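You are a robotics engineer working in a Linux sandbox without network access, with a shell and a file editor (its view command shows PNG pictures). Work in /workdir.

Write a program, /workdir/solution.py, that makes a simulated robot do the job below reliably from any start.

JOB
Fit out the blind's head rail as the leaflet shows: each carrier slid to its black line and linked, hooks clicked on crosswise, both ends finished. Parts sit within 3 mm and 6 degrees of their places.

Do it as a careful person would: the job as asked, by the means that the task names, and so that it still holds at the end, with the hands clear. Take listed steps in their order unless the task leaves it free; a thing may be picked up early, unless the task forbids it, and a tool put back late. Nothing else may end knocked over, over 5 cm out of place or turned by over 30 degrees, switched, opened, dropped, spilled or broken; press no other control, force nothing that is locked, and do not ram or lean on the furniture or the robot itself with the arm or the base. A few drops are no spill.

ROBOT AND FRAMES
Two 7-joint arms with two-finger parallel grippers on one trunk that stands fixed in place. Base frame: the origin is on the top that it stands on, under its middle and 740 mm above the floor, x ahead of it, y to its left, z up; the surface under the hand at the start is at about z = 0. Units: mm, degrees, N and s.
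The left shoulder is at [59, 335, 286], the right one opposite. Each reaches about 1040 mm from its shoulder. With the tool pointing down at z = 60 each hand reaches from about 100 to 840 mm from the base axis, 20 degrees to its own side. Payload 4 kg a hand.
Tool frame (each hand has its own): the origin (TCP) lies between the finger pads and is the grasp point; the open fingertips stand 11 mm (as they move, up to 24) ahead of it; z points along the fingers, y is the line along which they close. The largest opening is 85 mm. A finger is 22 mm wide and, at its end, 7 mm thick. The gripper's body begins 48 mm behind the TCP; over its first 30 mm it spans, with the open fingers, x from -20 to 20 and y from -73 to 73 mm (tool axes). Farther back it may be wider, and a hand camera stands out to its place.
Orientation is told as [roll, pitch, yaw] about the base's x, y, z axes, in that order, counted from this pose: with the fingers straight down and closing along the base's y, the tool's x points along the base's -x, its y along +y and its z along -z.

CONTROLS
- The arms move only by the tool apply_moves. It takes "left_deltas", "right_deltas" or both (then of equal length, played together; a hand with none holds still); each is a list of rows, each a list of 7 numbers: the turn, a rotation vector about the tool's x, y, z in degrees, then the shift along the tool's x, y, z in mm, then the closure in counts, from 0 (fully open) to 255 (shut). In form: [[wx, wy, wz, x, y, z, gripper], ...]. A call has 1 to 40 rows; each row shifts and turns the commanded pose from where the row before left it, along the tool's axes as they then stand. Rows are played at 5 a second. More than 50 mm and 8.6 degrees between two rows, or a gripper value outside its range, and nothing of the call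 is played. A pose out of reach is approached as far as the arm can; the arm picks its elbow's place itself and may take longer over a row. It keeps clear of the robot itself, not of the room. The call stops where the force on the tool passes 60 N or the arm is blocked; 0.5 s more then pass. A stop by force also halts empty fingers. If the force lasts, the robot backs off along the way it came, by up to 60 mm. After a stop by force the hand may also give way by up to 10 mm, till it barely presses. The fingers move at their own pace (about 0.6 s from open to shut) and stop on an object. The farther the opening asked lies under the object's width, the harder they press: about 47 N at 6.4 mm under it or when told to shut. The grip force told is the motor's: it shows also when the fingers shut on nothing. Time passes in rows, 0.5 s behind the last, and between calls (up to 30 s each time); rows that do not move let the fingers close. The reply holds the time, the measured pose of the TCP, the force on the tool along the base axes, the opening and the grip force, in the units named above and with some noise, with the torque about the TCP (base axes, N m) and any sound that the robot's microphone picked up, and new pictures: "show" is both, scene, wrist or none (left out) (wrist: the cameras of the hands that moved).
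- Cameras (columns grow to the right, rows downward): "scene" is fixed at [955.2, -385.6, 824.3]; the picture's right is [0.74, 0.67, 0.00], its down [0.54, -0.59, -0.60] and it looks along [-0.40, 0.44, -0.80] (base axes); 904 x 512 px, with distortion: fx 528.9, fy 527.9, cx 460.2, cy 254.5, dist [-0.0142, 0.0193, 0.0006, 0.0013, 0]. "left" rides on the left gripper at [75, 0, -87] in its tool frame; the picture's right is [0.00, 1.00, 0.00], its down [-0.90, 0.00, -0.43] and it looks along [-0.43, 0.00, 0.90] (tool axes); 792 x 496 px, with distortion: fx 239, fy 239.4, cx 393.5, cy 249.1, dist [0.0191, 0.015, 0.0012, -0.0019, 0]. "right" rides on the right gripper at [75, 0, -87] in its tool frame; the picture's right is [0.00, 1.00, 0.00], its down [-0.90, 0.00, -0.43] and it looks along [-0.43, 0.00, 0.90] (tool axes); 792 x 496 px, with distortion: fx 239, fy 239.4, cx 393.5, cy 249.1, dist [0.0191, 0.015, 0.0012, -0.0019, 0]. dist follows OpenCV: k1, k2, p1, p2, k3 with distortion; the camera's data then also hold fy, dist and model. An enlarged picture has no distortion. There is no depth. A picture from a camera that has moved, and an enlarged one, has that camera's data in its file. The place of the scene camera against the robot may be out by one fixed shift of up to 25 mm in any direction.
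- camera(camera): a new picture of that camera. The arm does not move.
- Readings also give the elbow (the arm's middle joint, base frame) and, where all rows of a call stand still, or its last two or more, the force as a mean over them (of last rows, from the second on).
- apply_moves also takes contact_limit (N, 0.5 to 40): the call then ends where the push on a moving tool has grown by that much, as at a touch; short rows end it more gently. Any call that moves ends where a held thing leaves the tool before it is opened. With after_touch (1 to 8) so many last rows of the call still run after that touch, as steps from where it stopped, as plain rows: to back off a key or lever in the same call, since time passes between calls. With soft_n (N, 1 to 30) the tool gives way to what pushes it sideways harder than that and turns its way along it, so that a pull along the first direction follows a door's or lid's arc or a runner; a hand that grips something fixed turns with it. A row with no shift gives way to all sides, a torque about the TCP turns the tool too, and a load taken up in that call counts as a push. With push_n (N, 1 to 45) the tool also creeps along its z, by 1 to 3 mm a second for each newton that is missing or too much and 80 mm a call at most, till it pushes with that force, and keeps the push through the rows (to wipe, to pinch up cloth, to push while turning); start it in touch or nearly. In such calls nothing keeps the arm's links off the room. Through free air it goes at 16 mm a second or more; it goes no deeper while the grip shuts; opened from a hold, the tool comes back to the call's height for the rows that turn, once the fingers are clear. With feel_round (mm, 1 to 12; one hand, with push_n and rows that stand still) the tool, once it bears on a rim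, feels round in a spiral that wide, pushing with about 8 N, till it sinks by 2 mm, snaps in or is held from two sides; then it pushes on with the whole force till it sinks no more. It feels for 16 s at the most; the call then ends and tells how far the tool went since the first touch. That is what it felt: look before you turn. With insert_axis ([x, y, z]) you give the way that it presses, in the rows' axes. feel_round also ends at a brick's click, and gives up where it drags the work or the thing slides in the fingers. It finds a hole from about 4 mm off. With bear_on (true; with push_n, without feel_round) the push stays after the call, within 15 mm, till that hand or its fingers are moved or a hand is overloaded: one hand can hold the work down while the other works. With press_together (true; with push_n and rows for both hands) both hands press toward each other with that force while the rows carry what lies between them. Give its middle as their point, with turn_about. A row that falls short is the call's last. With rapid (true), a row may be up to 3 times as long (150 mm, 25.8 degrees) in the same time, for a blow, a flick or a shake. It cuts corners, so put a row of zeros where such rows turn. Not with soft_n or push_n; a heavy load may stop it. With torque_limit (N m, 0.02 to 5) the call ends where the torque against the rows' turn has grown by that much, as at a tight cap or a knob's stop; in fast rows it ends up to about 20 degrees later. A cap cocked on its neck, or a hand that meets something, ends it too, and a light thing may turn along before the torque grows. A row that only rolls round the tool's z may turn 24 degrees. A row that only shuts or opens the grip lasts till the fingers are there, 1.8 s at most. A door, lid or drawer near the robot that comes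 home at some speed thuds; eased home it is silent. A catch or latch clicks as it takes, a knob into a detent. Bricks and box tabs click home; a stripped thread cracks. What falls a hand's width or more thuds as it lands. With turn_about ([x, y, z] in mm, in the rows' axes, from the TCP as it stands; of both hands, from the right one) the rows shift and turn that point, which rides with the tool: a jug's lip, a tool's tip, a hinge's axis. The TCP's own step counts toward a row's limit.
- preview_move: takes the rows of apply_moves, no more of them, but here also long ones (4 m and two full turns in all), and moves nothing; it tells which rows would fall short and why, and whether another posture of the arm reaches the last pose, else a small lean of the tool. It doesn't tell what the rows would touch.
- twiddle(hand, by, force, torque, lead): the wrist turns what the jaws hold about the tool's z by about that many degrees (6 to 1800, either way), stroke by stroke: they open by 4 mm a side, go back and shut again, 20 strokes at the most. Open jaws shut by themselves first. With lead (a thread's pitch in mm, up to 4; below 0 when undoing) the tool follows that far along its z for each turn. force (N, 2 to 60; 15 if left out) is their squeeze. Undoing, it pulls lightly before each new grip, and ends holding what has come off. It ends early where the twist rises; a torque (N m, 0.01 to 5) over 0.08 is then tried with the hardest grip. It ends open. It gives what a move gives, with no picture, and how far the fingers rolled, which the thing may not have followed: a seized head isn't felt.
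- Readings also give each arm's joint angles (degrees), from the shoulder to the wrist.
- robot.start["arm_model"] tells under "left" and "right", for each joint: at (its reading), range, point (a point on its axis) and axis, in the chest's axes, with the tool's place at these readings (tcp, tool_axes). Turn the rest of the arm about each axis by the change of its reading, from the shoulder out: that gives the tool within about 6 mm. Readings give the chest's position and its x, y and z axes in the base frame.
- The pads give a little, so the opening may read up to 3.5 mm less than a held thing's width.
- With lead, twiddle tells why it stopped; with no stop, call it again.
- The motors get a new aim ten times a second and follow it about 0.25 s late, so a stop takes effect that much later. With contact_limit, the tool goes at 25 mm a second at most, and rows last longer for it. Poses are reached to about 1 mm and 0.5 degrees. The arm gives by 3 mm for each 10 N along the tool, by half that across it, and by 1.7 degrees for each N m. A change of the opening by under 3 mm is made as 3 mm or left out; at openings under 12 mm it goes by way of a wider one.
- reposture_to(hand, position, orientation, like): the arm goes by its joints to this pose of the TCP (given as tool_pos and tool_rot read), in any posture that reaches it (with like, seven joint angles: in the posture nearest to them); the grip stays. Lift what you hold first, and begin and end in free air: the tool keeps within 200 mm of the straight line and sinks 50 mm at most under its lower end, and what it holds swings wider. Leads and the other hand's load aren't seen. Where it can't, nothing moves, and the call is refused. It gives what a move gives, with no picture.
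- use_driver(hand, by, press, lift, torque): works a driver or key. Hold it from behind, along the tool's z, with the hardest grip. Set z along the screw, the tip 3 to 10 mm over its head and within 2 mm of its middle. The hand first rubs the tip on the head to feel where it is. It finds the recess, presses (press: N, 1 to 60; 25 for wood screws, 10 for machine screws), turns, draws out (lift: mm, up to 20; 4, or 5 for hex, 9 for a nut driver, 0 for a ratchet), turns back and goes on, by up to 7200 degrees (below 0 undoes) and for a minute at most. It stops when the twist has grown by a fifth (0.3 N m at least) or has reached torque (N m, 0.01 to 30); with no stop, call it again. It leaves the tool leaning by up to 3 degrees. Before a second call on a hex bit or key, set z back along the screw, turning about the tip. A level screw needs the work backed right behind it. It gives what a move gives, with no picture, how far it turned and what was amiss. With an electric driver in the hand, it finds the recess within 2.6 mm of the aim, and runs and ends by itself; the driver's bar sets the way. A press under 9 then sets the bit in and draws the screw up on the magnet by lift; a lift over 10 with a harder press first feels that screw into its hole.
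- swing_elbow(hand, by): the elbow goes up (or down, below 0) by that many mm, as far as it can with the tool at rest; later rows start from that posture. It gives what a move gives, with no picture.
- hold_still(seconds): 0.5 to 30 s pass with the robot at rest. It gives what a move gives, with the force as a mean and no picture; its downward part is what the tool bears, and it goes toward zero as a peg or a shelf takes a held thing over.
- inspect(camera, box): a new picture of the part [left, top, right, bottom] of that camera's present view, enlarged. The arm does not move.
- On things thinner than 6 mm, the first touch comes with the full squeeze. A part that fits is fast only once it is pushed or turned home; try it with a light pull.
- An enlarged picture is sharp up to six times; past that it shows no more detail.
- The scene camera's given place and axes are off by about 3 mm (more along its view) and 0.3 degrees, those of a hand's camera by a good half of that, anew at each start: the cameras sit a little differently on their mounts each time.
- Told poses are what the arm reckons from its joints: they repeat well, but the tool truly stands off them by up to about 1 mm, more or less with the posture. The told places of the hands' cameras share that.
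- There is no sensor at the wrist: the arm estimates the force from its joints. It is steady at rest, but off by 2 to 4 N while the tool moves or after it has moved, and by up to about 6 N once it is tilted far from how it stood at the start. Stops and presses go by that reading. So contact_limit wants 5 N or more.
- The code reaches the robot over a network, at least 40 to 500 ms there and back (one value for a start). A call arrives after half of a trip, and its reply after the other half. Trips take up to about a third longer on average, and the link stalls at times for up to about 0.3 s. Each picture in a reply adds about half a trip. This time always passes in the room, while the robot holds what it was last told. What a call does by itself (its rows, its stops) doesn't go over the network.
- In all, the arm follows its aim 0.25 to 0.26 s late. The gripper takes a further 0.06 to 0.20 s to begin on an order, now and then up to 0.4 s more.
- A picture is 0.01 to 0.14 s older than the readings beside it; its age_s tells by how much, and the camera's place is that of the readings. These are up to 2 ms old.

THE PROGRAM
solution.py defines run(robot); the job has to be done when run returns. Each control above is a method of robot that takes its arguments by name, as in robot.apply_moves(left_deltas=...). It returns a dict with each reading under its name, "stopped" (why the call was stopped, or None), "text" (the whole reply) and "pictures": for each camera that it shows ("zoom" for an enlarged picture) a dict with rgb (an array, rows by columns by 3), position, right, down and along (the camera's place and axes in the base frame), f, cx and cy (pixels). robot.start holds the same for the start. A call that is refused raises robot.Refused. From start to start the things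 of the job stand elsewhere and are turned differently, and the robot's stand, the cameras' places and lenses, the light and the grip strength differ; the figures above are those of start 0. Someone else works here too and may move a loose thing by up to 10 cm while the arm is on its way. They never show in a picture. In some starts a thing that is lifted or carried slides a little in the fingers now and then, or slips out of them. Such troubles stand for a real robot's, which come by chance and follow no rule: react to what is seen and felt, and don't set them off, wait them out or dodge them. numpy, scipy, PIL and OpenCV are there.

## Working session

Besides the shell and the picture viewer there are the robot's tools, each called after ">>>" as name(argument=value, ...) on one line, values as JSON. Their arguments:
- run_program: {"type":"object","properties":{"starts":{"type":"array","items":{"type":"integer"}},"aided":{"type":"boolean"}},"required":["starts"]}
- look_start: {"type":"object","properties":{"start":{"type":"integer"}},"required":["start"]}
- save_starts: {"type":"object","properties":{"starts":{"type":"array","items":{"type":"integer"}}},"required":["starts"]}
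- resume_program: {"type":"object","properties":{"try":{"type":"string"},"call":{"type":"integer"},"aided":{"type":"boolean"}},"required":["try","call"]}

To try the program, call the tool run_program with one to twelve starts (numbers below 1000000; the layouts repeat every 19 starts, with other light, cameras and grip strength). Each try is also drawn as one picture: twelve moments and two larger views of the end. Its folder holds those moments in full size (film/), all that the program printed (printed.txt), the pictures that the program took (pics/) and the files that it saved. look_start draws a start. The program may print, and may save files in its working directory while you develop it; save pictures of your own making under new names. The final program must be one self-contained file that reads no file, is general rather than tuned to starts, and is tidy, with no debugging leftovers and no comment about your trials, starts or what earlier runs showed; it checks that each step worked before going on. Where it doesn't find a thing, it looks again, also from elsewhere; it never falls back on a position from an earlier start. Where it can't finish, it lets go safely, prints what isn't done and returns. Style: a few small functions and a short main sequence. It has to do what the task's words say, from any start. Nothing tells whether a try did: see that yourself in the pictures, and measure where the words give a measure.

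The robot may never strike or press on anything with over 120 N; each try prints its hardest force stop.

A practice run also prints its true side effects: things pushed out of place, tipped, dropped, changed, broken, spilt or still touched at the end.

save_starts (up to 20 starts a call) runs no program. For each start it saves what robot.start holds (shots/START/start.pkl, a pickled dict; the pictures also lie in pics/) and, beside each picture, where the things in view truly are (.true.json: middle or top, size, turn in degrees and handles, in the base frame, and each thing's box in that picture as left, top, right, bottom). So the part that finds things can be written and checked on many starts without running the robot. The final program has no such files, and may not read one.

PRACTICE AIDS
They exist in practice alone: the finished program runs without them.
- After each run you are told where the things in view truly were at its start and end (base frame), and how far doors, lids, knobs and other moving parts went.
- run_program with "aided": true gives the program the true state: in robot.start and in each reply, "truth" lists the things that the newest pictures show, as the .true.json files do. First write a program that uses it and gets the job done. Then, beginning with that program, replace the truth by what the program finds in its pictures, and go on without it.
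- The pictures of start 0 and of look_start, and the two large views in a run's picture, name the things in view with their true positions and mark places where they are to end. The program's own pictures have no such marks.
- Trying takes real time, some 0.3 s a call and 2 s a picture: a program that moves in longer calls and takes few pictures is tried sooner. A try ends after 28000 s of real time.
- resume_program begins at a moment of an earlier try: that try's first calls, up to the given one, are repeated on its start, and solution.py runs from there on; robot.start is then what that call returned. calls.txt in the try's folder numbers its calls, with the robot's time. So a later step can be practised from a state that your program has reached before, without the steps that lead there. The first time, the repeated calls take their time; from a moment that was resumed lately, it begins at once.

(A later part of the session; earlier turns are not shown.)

```bash
cd /workdir; cat src/a_geo.py src/b_view.py src/c_parts.py
```

```text
import collections
import contextlib
import copy
import functools
import itertools

import cv2
import numpy as np
from numpy.lib.stride_tricks import sliding_window_view
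from scipy.spatial import ConvexHull
from scipy.spatial.transform import Rotation

X, Y, Z = np.eye(3)
inv = np.linalg.inv


# ---------------------------------------------------------------- geometry

def pose(at=(0, 0, 0), axes=np.eye(3)):
    T = np.eye(4)
    T[:3, :3], T[:3, 3] = axes, at
    return T


def shift(x=0., y=0., z=0.):
    return pose((x, y, z))


def turn(vector, about=(0, 0, 0)):
    """Rotation by a rotation vector in degrees about a point."""
    R = Rotation.from_rotvec(np.array(vector, float), degrees=True).as_matrix()
    return pose(about - R @ about, R)


def turn_between(A, B):
    """Rotation vector from pose A to pose B, in degrees and A's axes."""
    return Rotation.from_matrix(A[:3, :3].T @ B[:3, :3]).as_rotvec(degrees=True)


def mismatch(A, B):
    """How far two poses lie apart, in mm and in degrees."""
    return np.array([norm((B - A)[:3, 3]), norm(turn_between(A, B))])


def blend(A, B, share):
    T = A @ turn(share * turn_between(A, B))
    T[:3, 3] += share * (B - A)[:3, 3]
    return T


def moved(T, points):
    return np.asarray(points, float) @ T[:3, :3].T + T[:3, 3]


def norm(v):
    return np.linalg.norm(v, axis=-1)


def unit(v):
    return v / (norm(v)[..., None] + 1e-12)


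def angle(a, b):
    return np.degrees(np.arccos(np.clip(unit(a) @ unit(b), -1, 1)))


def box(x0, x1, y0, y1, z0, z1, radius=0.):
    """Corner points of a box, with rounded edges if a radius is given."""
    mid, half = np.array([x0 + x1, y0 + y1, z0 + z1]) / 2, np.abs([x1 - x0, y1 - y0, z1 - z0]) / 2
    signs = np.array(list(itertools.product((-1, 1), repeat=3)))
    bulge = unit(np.array(list(itertools.product((0., 1.), repeat=3)))[1:]) if radius else np.zeros((1, 3))
    return (mid + signs[:, None] * (half - radius + radius * bulge)).reshape(-1, 3)


def lathe(*rings, x=0., sides=24):
    """Corner points of a round body about z; each ring is (radius, height)."""
    a = np.arange(sides) * 2 * np.pi / sides
    return np.vstack([np.c_[x + r * np.cos(a), r * np.sin(a), np.full(sides, z)] for r, z in rings])


def hole(at, normal, radius):
    """Outline of a round hole in a face."""
    u = unit(np.cross(normal, [.3, .5, .8]))
    a = np.arange(20)[:, None] * np.pi / 10
    return at + radius * (np.cos(a) * u + np.sin(a) * np.cross(normal, u)), normal


def patch(x0, x1, y0, y1, z, normal=Z):
    """Outline of a slot or a printed mark in a level face."""
    return np.array([[x0, y0, z], [x1, y0, z], [x1, y1, z], [x0, y1, z]], float), normal


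class Shape:
    """A union of convex solids with outlines on its faces, sampled along its edges."""

    def __init__(self, solids, outlines=(), step=1.5):
        self.solids = [np.asarray(s, float) for s in solids]
        hulls = [ConvexHull(s) for s in self.solids]
        faces = [np.unique(h.equations.round(3), axis=0) for h in hulls]
        self.planes, self.first = np.vstack(faces), np.cumsum([0] + [len(f) for f in faces[:-1]])
        self.corners = np.vstack(self.solids)
        self.middle = (self.corners.min(0) + self.corners.max(0)) / 2
        self.radius = norm(self.corners - self.middle).max()
        edges = [(loop[i - 1], loop[i], n, n) for loop, n in outlines for i in range(len(loop))]
        for h in hulls:
            for i, k in itertools.product(range(len(h.simplices)), range(3)):
                n, m = h.equations[i, :3], h.equations[h.neighbors[i, k], :3]
                if i < h.neighbors[i, k] and n @ m < .999:
                    edges.append((*h.points[np.delete(h.simplices[i], k)], n, m))
        rows = []
        for a, b, n, m in edges:
            count = int(np.ceil(norm(b - a) / step)) if norm(b - a) > .5 or n @ m == 1 else 0
            rows += [(*(a + (b - a) * (i + .5) / count), *unit(b - a), *n, *m, norm(b - a) / count)
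                     for i in range(count)]
        rows = np.array(rows)
        p, n, m = rows[:, :3], rows[:, 6:9], rows[:, 9:12]
        drawn, crease = (n * m).sum(1) > .9999, (n * m).sum(1) < .8
        filled = sum(self.distance(p + .15 * unit(i * n + j * m + 1e-9)) < 0 for i in (-1, 1) for j in (-1, 1))
        keep = drawn | (self.distance(p) > -.05) & ~(crease & (filled % 2 == 0))
        self.points, self.tangents, self.faces = p[keep], rows[keep, 3:6], rows[keep, 6:12].reshape(-1, 2, 3)
        self.lengths, self.sharp = rows[keep, 12], (drawn | crease)[keep]

    def across(self):
        """The same shape with only the edges that run across its x."""
        shape, keep = copy.copy(self), abs(self.tangents[:, 0]) < .5
        for name in ('points', 'tangents', 'faces', 'lengths', 'sharp'):
            setattr(shape, name, getattr(self, name)[keep])
        return shape

    def distance(self, points):
        """How far points lie outside the shape (a lower bound; below 0 inside)."""
        d = points @ self.planes[:, :3].T + self.planes[:, 3]
        return np.maximum.reduceat(d, self.first, axis=1).min(1)

    def hides(self, points, eye, margin=-.25):
        """Which points the shape, grown by a margin, hides from the eye."""
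        near = (points @ self.planes[:, :3].T + self.planes[:, 3] - margin).astype(np.float32)
        far = (self.planes[:, :3] @ eye + self.planes[:, 3] - margin).astype(np.float32)
        t = near / (near - far + 1e-9)
        enter = np.maximum.reduceat(np.where(near > 0, np.where(far > 0, 2, t), 0), self.first, axis=1)
        leave = np.minimum.reduceat(np.where((near <= 0) & (far > 0), t, 1), self.first, axis=1)
        return (enter < leave).any(1)

    def seen_edges(self, eye):
        """Indices of the edge samples that show from the eye."""
        front = np.einsum('ikj,ij->ik', self.faces, unit(eye - self.points)) > .01
        seen = np.flatnonzero((front[:, 0] != front[:, 1]) | self.sharp & front[:, 0])
        return seen[~self.hides(self.points[seen], eye)]


def gap(shape, T, other, U):
    """About how far apart two placed shapes are; below 0 where they overlap."""
    M = inv(T) @ U
    rough = max(shape.distance(moved(M, [other.middle]))[0] - other.radius,
                other.distance(moved(inv(M), [shape.middle]))[0] - shape.radius)
    if rough > 25:
        return rough
    return min(shape.distance(moved(M, other.points)).min(), other.distance(moved(inv(M), shape.points)).min())


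def best(results):
    """The pose and score with the highest score."""
    return max(results, key=lambda result: result[1])


# ---------------------------------------------------------------- fitting shapes to pictures

class View:
    """An enlarged picture, its camera's pose and the shapes that block its sight."""

    def __init__(self, picture, camera):
        self.rgb, self.f, self.pose = picture['rgb'], picture['f'], camera
        self.centre = np.array([picture['cx'], picture['cy']])
        self.blockers, self.tensors, self.maps, self.focus = [], {}, {}, None

    def within(self, mask):
        """The same view, with only the edges in or beside a mask."""
        view = copy.copy(self)
        view.tensors, view.maps, view.focus = {}, {}, cv2.dilate(np.float32(mask), np.ones((9, 9)))
        return view

    def behind(self, things):
        """The same view, with more placed shapes that block its sight."""
        view = copy.copy(self)
        view.blockers = self.blockers + things
        return view

    @property
    def eye(self):
        return self.pose[:3, 3]

    def project(self, points):
        p = (np.asarray(points, float) - self.eye) @ self.pose[:3, :3]
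        return p[..., :2] / np.maximum(p[..., 2:], 1) * self.f + self.centre

    def off_middle(self, point):
        return norm(self.project(point) - np.array(self.rgb.shape[1::-1]) / 2)

    def pixels_per_mm(self, points):
        return self.f / np.maximum((points - self.eye) @ self.pose[:3, 2], 1)

    def shows(self, points, border=3):
        """Which points lie in the picture and behind no blocker."""
        uv = self.project(points)
        ok = ((uv > border) & (uv < np.array(self.rgb.shape[1::-1]) - 1 - border)).all(1)
        for shape, T in self.blockers:
            if ok.any():
                ok[ok] = ~shape.hides(moved(inv(T), points[ok]), moved(inv(T), self.eye), .4)
        return ok

    def tensor(self, level):
        """Products of the colour gradients in the picture halved so many times."""
        if level not in self.tensors:
            image = np.sqrt(self.rgb.astype(np.float32) + 6)
            for _ in range(level):
                image = cv2.pyrDown(image)
            image = cv2.GaussianBlur(image, (0, 0), .7 if level else 1.1)
            gx, gy = (cv2.Sobel(image, cv2.CV_32F, d, 1 - d, scale=1 / 8) for d in (1, 0))
            self.tensors[level] = np.dstack([(gx * gx).sum(2), (gx * gy).sum(2), (gy * gy).sum(2)])
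            if self.focus is not None:
                self.tensors[level] *= cv2.resize(self.focus, image.shape[1::-1])[..., None]
        return self.tensors[level]

    def edge_maps(self, level):
        """How likely an edge is at each pixel of that halved picture, for twelve directions."""
        if level not in self.maps:
            a = np.arange(12) * np.pi / 12
            squares = [contrast(self.tensor(level), n) ** 2 for n in np.c_[np.cos(a), np.sin(a)]]
            self.maps[level] = np.pad(np.float32([c / (c + .15 ** 2) for c in squares]), ((0, 0), (99, 99), (99, 99)))
        return self.maps[level]

    def edges(self, shape, T):
        """The shape's visible edge samples: points, their pixels, normals in the picture, weights."""
        seen = shape.seen_edges(moved(inv(T), self.eye))
        seen = seen[self.shows(moved(T, shape.points[seen]))]
        points = moved(T, shape.points[seen])
        uv = self.project(points)
        along = self.project(points + shape.tangents[seen] @ T[:3, :3].T) - uv
        weights = shape.lengths[seen] * norm(along) / self.pixels_per_mm(points)
        return points, uv, unit(along[:, ::-1] * [1, -1]), weights


def contrast(tensor, normals):
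    """Strength of the edges that run square to the normals."""
    nx, ny = normals[..., 0], normals[..., 1]
    across = nx * nx * tensor[..., 0] + 2 * nx * ny * tensor[..., 1] + ny * ny * tensor[..., 2]
    return np.sqrt(np.maximum(across - 4 * (tensor[..., 0] + tensor[..., 2] - across), 0))


def nearest_edges(view, uv, normals, reach):
    """Offsets (pixels) and strengths (0 to 1) of the best edges within reach along the normals."""
    level = int(np.clip(np.log2(reach / 3), 0, 3))
    size = 2 ** level
    taps = np.arange(-int(reach / size) - 2, int(reach / size) + 3)
    at = (uv[:, None] / size + taps[:, None] * normals[:, None]).astype(np.float32)
    c = contrast(cv2.remap(view.tensor(level), at, None, cv2.INTER_LINEAR), normals[:, None])
    before, mid, after = c[:, :-2], c[:, 1:-1], c[:, 2:]
    peak = (mid > before) & (mid >= after)
    offsets = size * (taps[1:-1] + peak * .5 * (after - before) / np.maximum(2 * mid - before - after, 1e-6))
    strengths = peak * mid ** 2 / (mid ** 2 + .07 ** 2)
    best = (strengths * mid ** .25 * np.exp(-(offsets / reach) ** 2)).argmax(1)[:, None]
    return np.take_along_axis(offsets, best, 1)[:, 0], np.take_along_axis(strengths, best, 1)[:, 0]


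def fit(shape, T, views, reaches=(3, 2, 1.2, .7, .4), slack=(20, 20, 20, 30, 30, 30)):
    """Moves a shape onto the edges in the views, within ever shorter reaches (mm).

    slack is how freely it shifts (mm) and turns (degrees) in its own axes.
    Returns the pose and the share of its edges that the pictures bear out."""
    start, hold = T, np.diag(1 / np.square(slack))
    for reach in reaches:
        samples = []
        for view in views:
            points, uv, normals, weights = view.edges(shape, T)
            if len(points):
                scale = view.pixels_per_mm(points.mean(0))
                wide = max(reach * scale, 1.5)
                offsets, strengths = nearest_edges(view, uv, normals, wide)
                local, goal = moved(inv(T), points), (uv * normals).sum(1) + offsets
                samples.append((view, local, normals, goal, weights, strengths, scale, wide))
        if not samples:
            return T, 0.
        for _ in range(3):
            H, found, total = hold.copy(), 0., 10.
            g = hold @ np.r_[moved(inv(T) @ start, shape.middle) - shape.middle, turn_between(T, start)]
            for view, local, normals, goal, weights, strengths, scale, wide in samples:
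                points = moved(T, local)
                miss = goal - (view.project(points) * normals).sum(1)
                p = (points - view.eye) @ view.pose[:3, :3]
                slope = np.c_[normals, -(normals * p[:, :2]).sum(1) / p[:, 2]] * view.f / p[:, 2:] / scale
                slope = slope @ view.pose[:3, :3].T @ T[:3, :3]
                J = np.c_[slope, np.radians(np.cross(local - shape.middle, slope))]
                w = weights * strengths / (1 + (miss / wide * 2) ** 2) ** 2
                H, g = H + J.T * w @ J, g + J.T * w @ miss / scale
                found += (weights * strengths * np.exp(-(miss / wide) ** 2)).sum()
                total += weights.sum()
            step = np.linalg.solve(H, g)
            T = T @ shift(*step[:3]) @ turn(step[3:], shape.middle)
    return T, found / total


def search(shape, poses, views, spans=(0, 0, 0), grain=1.):
    """Shifts each pose within the spans to where most of its edges show; returns the poses, best first."""
    steps = np.stack(np.meshgrid(*(np.arange(-(s // grain), s // grain + 1) * grain for s in spans)), -1).reshape(-1, 3)
    points, layers, results = moved(poses[0], shape.points), [], []
    for view in views:
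        shown = view.shows(points)
        middle = points[shown if shown.any() else ~shown].mean(0)
        level = int(np.clip(np.round(np.log2(view.pixels_per_mm(middle) * grain)), 0, 4))
        offsets = np.rint((view.project(middle + steps) - view.project(middle)) / 2 ** level)
        du, dv = np.clip(offsets, -98, 98).astype(int).T
        windows = sliding_window_view(view.edge_maps(level), (np.ptp(dv) + 1, np.ptp(du) + 1), axis=(1, 2))
        layers.append((view, 2 ** level, windows, [99 + du.min(), 99 + dv.min()], dv - dv.min(), du - du.min()))
    for T in poses:
        found, total = np.zeros(len(steps)), 10.
        for view, size, windows, corner, dv, du in layers:
            _, uv, normals, weights = view.edges(shape, T)
            u, v = (np.rint(uv / size).astype(int) + corner).T
            directions = np.rint(np.arctan2(normals[:, 1], normals[:, 0]) * 12 / np.pi).astype(int) % 12
            found += np.tensordot(np.float32(weights), windows[directions, v, u], 1)[dv, du]
            total += weights.sum()
        results.append((found.max() / total, shift(*steps[found.argmax()]) @ T))
    return [T for _, T in sorted(results, key=lambda r: -r[0])]


def locate(shape, poses, views, spans, grain=1., tries=6, **options):
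    """The best fit among the most promising poses, with its score."""
    return best(fit(shape, T, views, **options) for T in search(shape, poses, views, spans, grain)[:tries])


# ---------------------------------------------------------------- the parts
# Each part's own axes are those it has in the finished rail: x toward the open end, z up.

def slider(half, *extras):
    return Shape([box(-half, half, -16.5, 16.5, 0, 19, 1.3), box(-half, half, -9.5, 9.5, 16, 36), *extras],
                 [hole(np.array([s * half, 0, 9.5]), s * X, 3.9) for s in SIDES])


def tip_length(opening):
    """How far the fingertips stand ahead of the TCP."""
    return np.sqrt(57.15 ** 2 - (opening / 2 - 4.9) ** 2) - 32.05


def pads(opening):
    """The two finger pads in the tool's axes."""
    tip, inner, a = tip_length(opening), opening / 2, np.radians(np.arange(0, 91, 22.5))
    rim = [(11, tip - 37.4), *zip(6.2 + 4.8 * np.cos(a), tip - 4.8 + 4.8 * np.sin(a))]
    seam = np.array([[11, inner + 1.55, tip - 37.4], [11, inner + 1.55, tip - 4.8]])
    return Shape([[(k * x, s * y, z) for x, z in rim for k in SIDES for y in (inner, inner + 6.6)] for s in SIDES],
                 [(seam * [1, s, 1], X) for s in SIDES], step=1)


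@functools.cache
def hand(opening, whole=True):
    """The gripper in the tool's axes: whole, or just what its own camera can see."""
    pad = [(x, y, z) for x, z in ((6.2, 0), (9.6, 1.4), (11, 4.8), (11, 38)) for y in (0, 6.6)]
    lever = [(11, 6, 20), (11, 6.6, 6), (11, 15, 14), (13.5, 31, 45), (13.5, 31, 60), (13.5, 3, 60)]
    fingers = [[(k * x, s * (opening / 2 + y), tip_length(opening) - z) for x, y, z in outline for k in SIDES]
               for outline in (pad, lever) for s in SIDES]
    body = [box(-40, 40, -46, 46, -310, -78), box(30, 98, -24, 24, -205, -72)]
    return Shape(fingers + [box(-20, 20, -73, 73, -90, -44)] + body * whole, step=4)


class Kind:
    """A kind of part: its shape and colour, the sides it can lie on and the handles it can be held by.

    A rest is a direction that points down, the upright one first; the first few (steady) serve to set it down.
    A handle is a closing direction, a width and a middle; the first is the one that it is fitted by."""

    def __init__(self, name, shape, colour, rests, steady, handles, depth, two_way=True):
        self.name, self.shape, self.colour, self.handles, self.depth = name, shape, colour, handles, depth
        self.steady, self.twins = steady, [np.eye(4), turn(180 * Z)][:1 + two_way]
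        self.rests = []
        for down in unit(np.array(rests, float)):
            T = turn(angle(down, -Z) * unit(np.cross(down, -Z) + 1e-6 * X))
            self.rests.append(shift(*-moved(T, shape.middle)[:2], -moved(T, shape.corners)[:, 2].min()) @ T)

    def settled(self, T):
        """A pose as that twin which lies most like a rest: squarely on it if it nearly does, and not in the table."""
        T, up = max(((T @ twin, (T @ twin)[:3, :3] @ rest[2, :3]) for twin in self.twins for rest in self.rests),
                    key=lambda pair: pair[1][2])
        if angle(up, Z) < 3.5:
            T = turn(np.degrees(np.cross(up, Z)), moved(T, self.shape.middle)) @ T
        return shift(z=max(-moved(T, self.shape.corners)[:, 2].min(), 0)) @ T

    def lying(self, step, sides=None):
        """Its poses at rest on the origin, turned in steps of so many degrees."""
        return np.array([turn(yaw * Z) @ rest for rest in self.rests[:sides] for yaw in range(0, 360, step)])


SIDES = (-1, 1)
LENGTH, LINES, SPINDLE, FLOOR = 430., np.linspace(55, 379, 5), 14.8, 3.1
SLANTS = [turn(a * Z)[:3, 0] for a in (30, 60, 120, 150)]
FACETS = [turn(a * Z)[:3, 0] for a in np.arange(-11.25, 160, 22.5)]
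LEAFLET = Shape([[(x, y, z) for y in (-210, 210) for x, z in ((0, 0), (-148.5, 257), (-152, 257), (-160, 0))]], step=4)
RAIL = Shape([box(0, 34, -20.7, 20.7, 0, 32), lathe((3, 32), (3, 43), (2, 44), x=SPINDLE),
              box(34, LENGTH, -19.8, 19.8, 0, FLOOR),
              moved(shift(z=13) @ turn(90 * Y), lathe((3, 34), (3, 425.2), (1, 427.2), sides=16)),
              *(box(34, LENGTH, s * 16.95, s * 19.8, FLOOR, 23.3) for s in SIDES),
              *(box(34, LENGTH, s * 10.45, s * 19.8, 23.3, 26) for s in SIDES)],
             [patch(x - .95, x + .95, s * 11.4, s * 18.9, 26) for x in LINES for s in SIDES], step=2)
CARRIER = Kind('carrier', slider(18, lathe((4.8, 36), (4.8, 40.6)), lathe((3, 40.6), (3, 48), (2, 49)),
                                 *(lathe((2.2, 36), (2.2, 39.1), (.8, 40.8), x=s * 14.45, sides=12) for s in SIDES)),
               'beige', [-Z, X, Y, (0, 17, 7)], 2, [(Y, 19, 30 * Z), (Y, 33, 11 * Z), (X, 36, 22 * Z)], 5)
STOP = Kind('end stop', slider(7), 'red', [-Z, X, Y, (0, 17, 7), Z], 2,
            [(Y, 19, 30 * Z), (Y, 33, 10 * Z), (X, 14, 20 * Z)], 5)
PLUG = Kind('end plug', Shape([box(0, 11.9, -20.7, 20.7, .3, 31.7), box(-11.8, 0, -16.4, 16.4, 4.2, 22)],
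                              [hole(np.array([-11.8, 0, 13]), -X, 3.9)]),
            'grey', [-Z, X, Y, -Y, Z, -X, (-3.9, 0, -11.8), (-9.7, 0, 11.8)], 6,
            [(Y, 41.4, (9, 0, 20)), (Y, 41.4, (6, 0, 14)), (X, 23.7, 14 * Z), (Z, 31.4, (6, 0, 16))], 8, two_way=False)
LINK = Kind('link', Shape([box(-33.5, 33.5, -6.5, 6.5, 0, 4), box(-11.9, 11.9, -6.5, 6.5, 4, 13.8)],
                          [patch(s * 21, s * 31, -2.9, 2.9, z, n) for s in SIDES for z, n in ((4, Z), (0, -Z))]),
            'blue', [-Z, Y, Z], 2, [(Y, 13, 8 * Z), (X, 23.8, 10 * Z), (X, 67, 2 * Z), (Z, 13.8, 7 * Z),
                                    (X, 23.8, (0, -3.5, 13)), (X, 67, (0, -3.5, 3.8))], 5.5)
HOOK = Kind('hook', Shape([lathe((13.5, 0), (13.5, 3), sides=32), lathe((7, 3), (7, 12.4), (6.3, 13)),
                           *(box(s * .9, s * 3.1, -6, 6, 13, 33) for s in SIDES)], [hole(0 * Z, -Z, 4.05)]),
            'black', [-Z, (30, 0, 10.4), (0, 30, 7.5)], 3,
            [(X, 6.2, 23 * Z), (Y, 12, 21 * Z), *((a, 13.5, 21 * Z) for a in SLANTS),
             (Z, 33, 16.5 * Z), (X, 27, 1.5 * Z), (Y, 27, 1.5 * Z)], 9)
EYE = Kind('wand eye', Shape([lathe((8, 0), (8, 18.5), (6.5, 20)),
                              moved(shift(z=25.1) @ turn(90 * X), lathe((7, -2), (7, 2)))],
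                             [hole(0 * Z, -Z, 4.05), *(hole(np.array([0, 2 * s, 25.1]), s * Y, 4) for s in SIDES)]),
           'yellow', [-Z, *FACETS], 3, [(Y, 4, 26 * Z), *((a, 16, 11 * Z) for a in FACETS)], 4.8)
SLIDERS = CARRIER, STOP, PLUG
LANE = Shape([box(LENGTH, LENGTH + 68, -36, 36, -5, 60), box(0, LENGTH, -14, 14, 5, 60)], step=4)
MIDWAYS = (LINES[1:] + LINES[:-1]) / 2
SEATS = [*((CARRIER, shift(x, 0, FLOOR)) for x in LINES), (STOP, shift(LENGTH - 19.2, 0, FLOOR)), (PLUG, shift(LENGTH)),
         *((LINK, shift(x, 0, FLOOR + 36)) for x in MIDWAYS), *((HOOK, shift(x, 0, FLOOR + 40.4)) for x in LINES),
         (EYE, shift(SPINDLE, 0, 32))]
```

```bash
cd /workdir; cat src/d_scene.py src/e_arm.py src/f_bench.py
```

```text
# ---------------------------------------------------------------- finding things

CELL, BOARD, LEVEL = 2.5, 8., (20, 20, .01, .01, .01, 10)
GRID = np.dstack(np.meshgrid(np.arange(50, 920, CELL), np.arange(-720, 720, CELL), indexing='ij'))


def colours(view):
    """Masks of the colours of the job, judged against the green of the table."""
    red, green, blue = np.log(cv2.GaussianBlur(view.rgb, (0, 0), 1.2) + np.float32(8)).transpose(2, 0, 1)
    tints = np.dstack([red - blue, green - (red + blue) / 2, green])
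    some = tints[::5, ::5].reshape(-1, 3)
    table = np.array([np.percentile(np.r_[some[abs(some[:, 1] - .14) < .05, 0], .1], 20), .13, 4.8])
    for _ in range(4):
        table = np.median(np.vstack([table, some[(abs(some - table) < [.15, .05, .7]).all(1)]]), 0)
    warm, leafy, bright = (tints - table).transpose(2, 0, 1)
    hue = leafy - np.interp(warm, (.2, .35, .5, .7, 1), (-.075, -.03, 0, .02, .04))
    beige = hue > np.median(np.r_[hue[(warm > .3) & (abs(hue) < .05) & (bright > 0)], np.full(9000, -.02)]) + .022
    plain = (leafy < -.065) & (leafy > -.35) & (warm > -.4) & (warm < np.where(bright < -1, .7, .2))
    masks = dict(table=(abs(warm) < .14) & (abs(leafy) < .06) & (bright > -1), wood=(warm > .25) & (leafy > -.1) & ~beige,
                 plain=plain, white=plain & (bright > 0), grey=plain & (abs(bright + .2) < .5), black=plain & (bright < -.4),
                 blue=warm < -.45, red=(leafy < -.35) & (warm > .6), yellow=(leafy > .14) & (warm > .6),
                 beige=beige & (warm > .15) & (leafy < .14))
    return {name: cv2.morphologyEx(np.uint8(mask), cv2.MORPH_OPEN, np.ones((3, 3))) for name, mask in masks.items()}


def chart(views, masks, z):
    """A map at a height: the share of the views in which each cell lies in the view's mask."""
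    found = seen = 0
    for view, mask in zip(views, masks):
        uv = np.float32(view.project(np.insert(GRID, 2, z, axis=2)))
        found = found + cv2.remap(np.float32(mask), uv, None, cv2.INTER_NEAREST)
        seen = seen + cv2.remap(np.ones(mask.shape, np.float32), uv, None, cv2.INTER_NEAREST)
    return found / np.maximum(seen, 1)


def patches(mask, least):
    """The places of the cells in each patch of a map that covers at least so many square mm, largest first."""
    _, labels, stats, _ = cv2.connectedComponentsWithStats(np.uint8(mask))
    areas = stats[1:, cv2.CC_STAT_AREA] * CELL ** 2
    return [np.float32(GRID[labels == i + 1]) for i in np.argsort(-areas) if areas[i] > least]


def placings(image, fields):
    """Level poses, one for each heading and best first, whose weighted fields gather the most of a map."""
    x, y = np.meshgrid(*[np.arange(-240, 241, 2 * CELL)] * 2, indexing='ij')
    pattern = np.float32(sum(w * ((x0 <= x) & (x <= x1) & (y0 <= abs(y)) & (abs(y) <= y1)) for x0, x1, y0, y1, w in fields))
    image, results = cv2.blur(np.float32(image), (2, 2))[::2, ::2], []
    for heading in np.arange(0, 360, 1.5):
        turned = cv2.warpAffine(pattern, cv2.getRotationMatrix2D((48, 48), heading, 1), pattern.shape)
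        sums = cv2.filter2D(image, -1, turned, borderType=cv2.BORDER_CONSTANT)
        results.append((sums.max(), shift(*GRID[::2, ::2].reshape(-1, 2)[sums.argmax()]) @ turn(heading * Z)))
    return [T for _, T in sorted(results, key=lambda r: -r[0])]


def silhouette(view, things, margin):
    """The pixels that placed shapes cover, with a margin in mm."""
    mask = np.zeros(view.rgb.shape[:2], np.uint8)
    for shape, T in things:
        rim = int(1 + 2 * margin * min(view.pixels_per_mm(moved(T, shape.middle)), 10))
        for solid in shape.solids:
            outline = cv2.convexHull(np.int32(np.clip(view.project(moved(T, solid)), -9999, 9999)))
            cv2.polylines(cv2.fillConvexPoly(mask, outline, 1), [outline], True, 1, rim)
    return mask


def identify(shape, poses, views, spans, grain, reaches, breadth):
    """Fits of a part, each a pose and a score: the likeliest of the poses are also tried at a tilt."""
    poses = search(shape, poses, views, spans, 2.)[:breadth]
    tilts = [turn(a * X + b * Y + c * Z) for a, b, c in itertools.product((-16, 0, 16), (-16, 0, 16), (-7, 7))]
    for T in list(poses):
        middle = shift(*moved(T, shape.middle))
        poses += search(shape, [middle @ tilt @ inv(middle) @ T for tilt in tilts], views, (6, 6, 6), grain)[:1]
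    return [fit(shape, T, views, reaches) for T in poses]


def find_rail(views, whites, greens, former):
    """Two white lips with a block at one end, amid the green; its former poses are tried too."""
    fields = [(-215, 215, 10, 20, 1), (-215, -181, 0, 10, 1), (-215, 215, 25, 35, -.5),
              (-235, -218, 0, 20, -1), (218, 235, 10, 20, -1)]
    T = placings(chart(views, whites, 26) - chart(views, greens, 26), fields)[0]
    poses = [T @ turn(a * Z) @ shift(-LENGTH / 2) for a in (-1, 0, 1, 179, 180, 181)] + former
    return locate(RAIL, poses, views, (10, 10, 0), 1.5, 4, reaches=(4, 3, 2, 1.4), slack=LEVEL)


def find_leaflet(views, plains, greens):
    """A wide colourless field with a straight front edge."""
    fields = [(-100, 0, 0, 210, .3), (3, 15, 0, 225, -2), (-30, 0, 213, 240, -2)]
    T = placings(chart(views, plains, 0) - chart(views, greens, 0), fields)[0]
    return fit(LEAFLET, T, views, (8, 5, 3), LEVEL)


def find_table(views, greens):
    """A map of how far each cell lies inside the table's edge."""
    cells = np.vstack(patches(cv2.erode(np.uint8(chart(views, greens, 0) > .7), np.ones((5, 5))), 6000))
    outline = np.int32((cv2.convexHull(cells) - GRID[0, 0])[..., ::-1] / CELL)
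    inside = cv2.fillConvexPoly(np.zeros(GRID.shape[:2], np.uint8), outline, 1)
    return CELL * cv2.distanceTransform(cv2.dilate(inside, np.ones((3, 3))), cv2.DIST_L2, 5)


def find_boards(views, woods, table):
    """The placed shapes of the boards that lie on the table."""
    cells = cv2.erode(np.uint8((chart(views, woods, BOARD) > .6) & (table > 3)), np.ones((2, 2)))
    outlines = map(cv2.minAreaRect, patches(cv2.morphologyEx(cells, cv2.MORPH_CLOSE, np.ones((9, 9))), 8000))
    return [(Shape([box(-a / 2 - 2, a / 2 + 2, -b / 2 - 2, b / 2 + 2, -9, BOARD)], step=4), shift(*at) @ turn(yaw * Z))
            for at, (a, b), yaw in outlines]


# ---------------------------------------------------------------- the arms

DOWN, CRUISE, ALOFT, PARKED = pose(axes=np.diag([-1., 1, -1])), 112., 335., np.array([310., 630, 230])
OPENINGS, COUNTS = (0, 4.4, 15.2, 28.4, 45.2, 58.4, 72.4, 85.2), (255, 240, 210, 170, 120, 80, 40, 0)


class Trouble(Exception):
    """A step did not work out."""


class OutOfReach(Trouble):
    """An arm fell short of a pose."""


def require(condition, otherwise):
    if not condition:
        raise Trouble(otherwise)


def upright_tool(at, yaw=0.):
    return shift(*at) @ turn(yaw * Z) @ DOWN


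class Arm:
    """One arm with its gripper and camera.

    T is the measured tool pose, aim the commanded one, and grasp the tool's pose in the axes of its load."""

    def __init__(self, robot, side):
        self.robot, self.side, self.sign = robot, side, 1 if side == 'left' else -1
        self.counts, self.snapped = 0, False
        self.read(robot.start)
        self.aim, self.load, self.grasp, self.calibrated = self.T, None, None, False
        self.lens = robot.start['pictures'][side]
        axes = Rotation.from_matrix(np.c_[self.lens['right'], self.lens['down'], self.lens['along']]).as_matrix()
        self.mount = inv(self.T) @ pose(self.lens['position'], axes)
        model = robot.start['arm_model'][side]
        joints = np.array(model['point']) + robot.start['chest position']
        self.shoulder = joints[1]
        self.upper, self.fore = norm(joints[3] - joints[1]), norm(joints[5] - joints[3])
        self.length = norm(np.array(model['tcp']) - model['point'][5])

    def read(self, reply):
        axes = Rotation.from_euler('xyz', reply[self.side + '_tool_rot'], degrees=True).as_matrix()
        self.T = pose(reply[self.side + '_tool_pos'], axes) @ DOWN
        self.force, self.elbow = np.array(reply[self.side + '_contact_force']), reply[self.side + '_elbow']
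        self.width, self.joints = reply[self.side + '_width'], reply[self.side + '_joint angles']
        self.snapped |= 'snap' in reply['text']

    @property
    def held(self):
        """The placed shape of the load."""
        return self.load.part.kind.shape, self.T @ inv(self.grasp)

    def links(self, T):
        """Elbow and wrist, from the shoulder, for tool poses with the elbow up."""
        wrist = T[..., :3, 3] - self.length * T[..., :3, 2] - self.shoulder
        reach, ahead = norm(wrist)[..., None], unit(wrist)
        cos = np.clip((reach ** 2 + self.upper ** 2 - self.fore ** 2) / (2 * reach * self.upper), -1, 1)
        return self.upper * (cos * ahead + np.sqrt(1 - cos ** 2) * unit(Z - ahead * ahead[..., 2:])), wrist

    def posture(self, T):
        """The wrist's distance from the shoulder, its bend, and its twist (0 with the camera outward)."""
        elbow, wrist = self.links(T)
        x, y, z = np.moveaxis(np.einsum('...ij,...i->...j', T[..., :3, :3], unit(wrist - elbow)), -1, 0)
        return norm(wrist), np.degrees(np.arccos(np.clip(z, -1, 1))), np.degrees(np.arctan2(-y, x))

    def room(self, T):
        """How far hand and wrist stay, seen from above, from the other arm where it is parked."""
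        base = abs(self.shoulder[:2])
        ends = np.array([T[..., :2, 3], T[..., :2, 3] - self.length * T[..., :2, 2]]) * [1, -self.sign] - base
        other = PARKED[:2] - base
        return norm(ends - np.clip(ends @ other / (other @ other), 0, 1)[..., None] * other).min(0)

    def strain(self, T):
        """How near tool poses come to the arm's limits; infinite beyond them."""
        (reach, bend, twist), room = self.posture(T), self.room(T)
        excess = [(reach - 660) / 40, (420 - reach) / 60, (45 - bend) / 12, (bend - 95) / 12, (280 - room) / 30]
        allowed = (280 < reach) & (reach < 720) & (15 < bend) & (bend < 110) & (abs(twist) < 158) & (room > 180)
        return np.where(allowed, (np.maximum(excess, 0) ** 2).sum(0) + (twist / 135) ** 4, np.inf)

    def route(self, goal, height):
        """Poses that lead up to a height and round the shoulder, without overtwisting, to above a goal."""
        ends, way = [], []
        for T in (self.aim, goal):
            T = shift(z=max(height - T[2, 3], 0)) @ T
            x, y, z = T[:3, 3] - self.shoulder
            ends.append(np.r_[np.arctan2(y, x), np.hypot(x, y), z, self.posture(T)[2], T[:3, 2]])
        ends[0][3] += 360 * round((self.sign * self.joints[6] - ends[0][3]) / 360)
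        distance, degrees = norm((goal - self.aim)[:3, 3]), abs(ends[1][3] - ends[0][3])
        for share in np.linspace(0, 1, 2 + int(max(distance / 80, degrees / 25, mismatch(self.aim, goal)[1] / 25))):
            bearing, radius, z, twist, *axis = ends[0] + share * (ends[1] - ends[0])
            axis = unit(axis - Z * np.sin(share * np.pi) * norm(ends[1][4:] - ends[0][4:]))
            x = unit(np.cross(Y, axis))
            T = pose(self.shoulder + [radius * np.cos(bearing), radius * np.sin(bearing), z], np.c_[x, np.cross(axis, x), axis])
            wrist = self.links(T)[1]
            T[:3, 3] += unit(wrist) * np.clip(norm(wrist), 280, 722) - wrist
            way.append(T @ turn((twist - self.posture(T)[2]) * Z))
        return way

    def rows(self, way, step=45.):
        """Rows that lead from the commanded pose through the poses of a way, and then stand still."""
        rows, last = [], self.aim
        for goal in way:
            count = int(np.ceil(max(norm((goal - last)[:3, 3]) / step, norm(turn_between(last, goal)) / 8.4) - 1e-4))
            stages = [last] + [blend(last, goal, (i + 1) / count) for i in range(count)]
            rows += [[*map(float, np.r_[turn_between(A, B), (inv(A) @ B)[:3, 3]]), self.counts]
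                     for A, B in zip(stages, stages[1:])]
            last = goal
        return rows + [[0] * 6 + [self.counts]]

    def move(self, *way, step=45., **options):
        """Goes through the poses; returns why it was stopped, or None."""
        rows, stopped, short = self.rows(way, step), None, False
        while rows and not stopped and not short:
            reply = self.robot.apply_moves(**{self.side + '_deltas': rows[:40]}, **options)
            rows, stopped, short = rows[40:], reply['stopped'], 'out of reach' in reply['text']
            self.read(reply)
        free = all(mismatch(way[-1], self.T) < 1.5) and norm(self.force) < 7
        self.aim = self.T if stopped or short else blend(way[-1], self.T, .25 * free)
        if self.load and self.width < 1:
            self.load = None
            self.set_fingers(10)
            raise Trouble(f'the {self.side} hand lost its part')
        return stopped

    def go(self, *way, **options):
        """Goes through poses in free air, and makes sure that it got there."""
        stopped = self.move(*way, **options)
        off = mismatch(way[-1], self.T)
        self.aim = blend(self.aim, self.T, .8 * any(off >= 1.5))
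        require(not stopped, f'the {self.side} arm was {stopped}')
        if any(off > (8, 5)):
            raise OutOfReach(f'the {self.side} arm fell short')

    def unwind(self):
        """Rises, and goes by its joints to a plain posture high over the table."""
        self.move(self.route(self.aim, ALOFT)[0])
        at = [590, 220 * self.sign, ALOFT]
        self.read(self.robot.reposture_to(hand=self.side, position=at, orientation=[0, 0, 180],
                                          like=[10, 30, 0, 60, 0, 90, 0]))
        self.aim = self.T

    def touch(self, goal, limit=8):
        """Goes slowly toward a pose, as far as it can without pressing; returns how far it stays off."""
        if self.move(goal, contact_limit=limit) and mismatch(goal, self.T)[0] > 2:
            self.move(goal, contact_limit=limit + 3)
        return mismatch(goal, self.T)[0]

    def creep(self, *way):
        for goal in way:
            require(self.touch(goal, 10) < 3.5, f'the {self.side} hand met something')

    def set_fingers(self, opening):
        """Opens or shuts; a hand that pressed on its load stays where it is when it lets go."""
        self.counts = int(round(np.interp(opening, OPENINGS, COUNTS)))
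        self.read(self.robot.apply_moves(**{self.side + '_deltas': self.rows([])}))
        if opening and mismatch(self.aim, self.T)[0] > 1.5:
            self.aim = blend(self.aim, self.T, .9)

    def photo(self, points, zoom=6.):
        """An enlarged view that just holds the points."""
        p = moved(inv(self.T @ self.mount), np.reshape(points, (-1, 3)))
        uv = p[:, :2] / np.maximum(p[:, 2:], 1) * self.lens['f'] + [self.lens['cx'], self.lens['cy']]
        size = np.array(self.lens['rgb'].shape[1::-1], float)
        half = size / 2 * np.clip((np.ptp(uv, axis=0) / size).max(), 1 / zoom, .95)
        mid = np.clip((uv.min(0) + uv.max(0)) / 2, half, size - half)
        corners = [int(v) for v in np.r_[mid - half, mid + half]]
        picture = self.robot.inspect(camera=self.side, box=corners)['pictures']['zoom']
        return View(picture, self.T @ self.mount).behind([(hand(round(self.width), False), self.T)])

    def calibrate(self):
        """Finds where the camera truly sits, from a picture of the finger pads."""
        self.set_fingers(50)
        shape = pads(50.3)
        view = self.photo(moved(self.T, box(-11, 11, -36, 36, -25, 30)))
        view.pose, view.blockers = self.mount, []
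        T, score = locate(shape, [shift(*(k * self.mount[:3, 2])) for k in range(-8, 9, 2)], [view], (6, 6, 0), .3, 9,
                          reaches=(1.2, .7, .4, .3), slack=(5, 5, 5, .01, .01, .01))
        if score > .6:
            self.mount, self.calibrated = inv(T) @ self.mount, True


# ---------------------------------------------------------------- what lies where

class Part:
    """A loose part: its kind, its pose and the arms that have seen it from close by."""

    def __init__(self, kind, T):
        self.kind, self.T, self.seen_by = kind, T, set()

    @property
    def middle(self):
        return moved(self.T, self.kind.shape.middle)


class Bench:
    """All that is known of the work place. fitted holds the pose in the rail of each step's part."""

    def __init__(self, robot):
        self.arms = [Arm(robot, side) for side in ('left', 'right')]
        self.busy, self.unsure, self.setbacks, self.tries, self.missed = self.arms[1], True, 0, 0, set()
        self.rail = self.leaflet = self.table = None
        self.boards, self.loose, self.fitted = [], [], {}

    def assembly(self, without=None):
        """The placed shapes of the rail and of the parts in it."""
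        parts = [(SEATS[step][0].shape, self.rail @ T) for step, T in self.fitted.items() if step != without]
        return [(RAIL, self.rail)] + parts

    def whim(self, count):
        """Extra costs that grow with each failed try at a step, so that the next try goes another way."""
        return np.random.default_rng(self.setbacks).random(count) * min(self.tries, 3)

    def others(self, part=None):
        return [(p.kind.shape, p.T) for p in self.loose if p is not part]

    def resting(self, kind, point):
        """Poses of a part that lies at a point, on the table or a board, or on the rail if that is near."""
        on_rail = RAIL.distance(moved(inv(self.rail), [[*point[:2], 20]]))[0] < 20
        return [shift(*point[:2], z) @ T for z in (4, 22, 38)[:1 + 2 * on_rail] for T in kind.lying(15)]

    def sunk(self, shape, T):
        """Whether a placed shape reaches into the table or a board, as no real part can."""
        corners = moved(T, shape.corners)
        depths = [-board.distance(moved(inv(U), corners)).min() for board, U in self.boards]
        return corners[:, 2].min() < -3 or max(depths, default=0) > 6

    def take_stock(self, views):
        """Finds the table, the boards, the leaflet, the rail and the loose parts in views from above."""
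        found = [colours(view) for view in views]
        masks = {name: [c[name] for c in found] for name in found[0]}
        leaflet, score = find_leaflet(views, masks['plain'], masks['table'])
        require(score > .45, 'the leaflet was not found')
        self.leaflet, self.table = leaflet, find_table(views, masks['table'])
        self.boards = find_boards(views, masks['wood'], self.table)
        views = [view.behind([(LEAFLET, self.leaflet)]) for view in views]
        former = [] if self.rail is None else [self.rail]
        rail, score = find_rail([view.behind(self.assembly()[1:]) for view in views], masks['white'], masks['table'], former)
        require(score > .3, 'the rail was not found')
        self.rail, self.loose = rail, []
        for kind in (CARRIER, STOP, LINK, EYE, PLUG, HOOK):
            count = sum(k is kind and step not in self.fitted for step, (k, _) in enumerate(SEATS))
            known = self.assembly() + self.others() + [(LEAFLET, self.leaflet)]
            spots = [mask * (1 - silhouette(view, known, 3)) for view, mask in zip(views, masks[kind.colour])]
            self.loose += self.find_parts(kind, count, views, spots) if count else []

    def find_parts(self, kind, count, views, masks):
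        """Fits a kind's shape to the strongest spots of its colour; returns the best fits."""
        x, y, _ = moved(inv(self.leaflet), np.insert(GRID, 2, 0, axis=2)).transpose(2, 0, 1)
        allowed, results = (self.table > 5) & ((x > -10) | (abs(y) > 280)), []
        for _ in range(count + 4):
            spots = [weight * cv2.GaussianBlur(chart(views, masks, z), (0, 0), kind.shape.radius / 4 / CELL)
                     for z, weight in ((kind.shape.middle[2], 1), (48, .7))]
            spots = np.max(spots, 0) * allowed
            if spots.max() < (.15 if len(results) < count else .3):
                break
            point = np.r_[GRID.reshape(-1, 2)[spots.argmax()], 10]
            allowed &= norm(GRID - point[:2]) > 10
            central = sorted(zip(views, masks), key=lambda pair: -pair[0].off_middle(point))
            near = {tuple(v.eye // 50): v.within(mask) for v, mask in central if v.shows(point[None], 10)[0]}
            near = sorted(near.values(), key=lambda view: norm(view.eye - point))[:3]
            if near:
                poses = self.resting(kind, point)
                T, score = best(identify(kind.shape, poses, near, (14, 14, 6), 2., (4, 3, 2, 1.4), 5))
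                if score > .3:
                    bodies = [silhouette(view, [(kind.shape, T)], 0) for view in views]
                    filled = sum((b & m).sum() for b, m in zip(bodies, masks)) / sum(b.sum() for b in bodies)
                    results.append((T, score * filled))
                    masks = [mask * (1 - silhouette(view, [(kind.shape, T)], 3)) for view, mask in zip(views, masks)]
        return [Part(kind, kind.settled(T)) for T, _ in sorted(results, key=lambda result: -result[1])[:count]]

    def headroom(self, arm, tools):
        """How far an arm stays from the leaflet at tool poses, beyond what is needed."""
        elbow, wrist = arm.links(np.array(tools))
        bones = arm.shoulder + np.vstack([*np.linspace(elbow / 4, elbow, 6), *np.linspace(elbow, wrist, 6)])
        return min(*(gap(hand(50), tool, LEAFLET, self.leaflet) - 8 for tool in tools),
                   LEAFLET.distance(moved(inv(self.leaflet), bones)).min() - 85)

    def spots(self, kind, part=None):
        """Free, level places to set a part down, each with its room, well spread and roomiest first."""
        points = np.insert(GRID[::8, ::8].reshape(-1, 2), 2, 4, axis=1)
        room = np.minimum(self.table[::8, ::8].ravel() - 35, 110)
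        for shape, T in self.boards:
            edge = (abs(moved(inv(T), points)) - shape.corners.max(0))[:, :2].max(1)
            room, points[:, 2] = np.minimum(room, abs(edge) + 15), np.where(edge < 0, BOARD + 4, points[:, 2])
        for shape, T in self.others(part) + [(RAIL, self.rail), (LANE, self.rail)]:
            room = np.minimum(room, shape.distance(moved(inv(T), points)))
        x, y, _ = moved(inv(self.leaflet), points).T
        room = np.minimum(room, np.maximum(x - 30, abs(y) - 260))
        room[np.min([norm(points - arm.shoulder * [1, 1, 0]) for arm in self.arms], 0) > 680] = 0
        spots = []
        while room.max() > kind.shape.radius + 20:
            spots.append((points[room.argmax()] - 4 * Z, room.max()))
            room[norm(points - spots[-1][0]) < 95] = 0
        return spots
```

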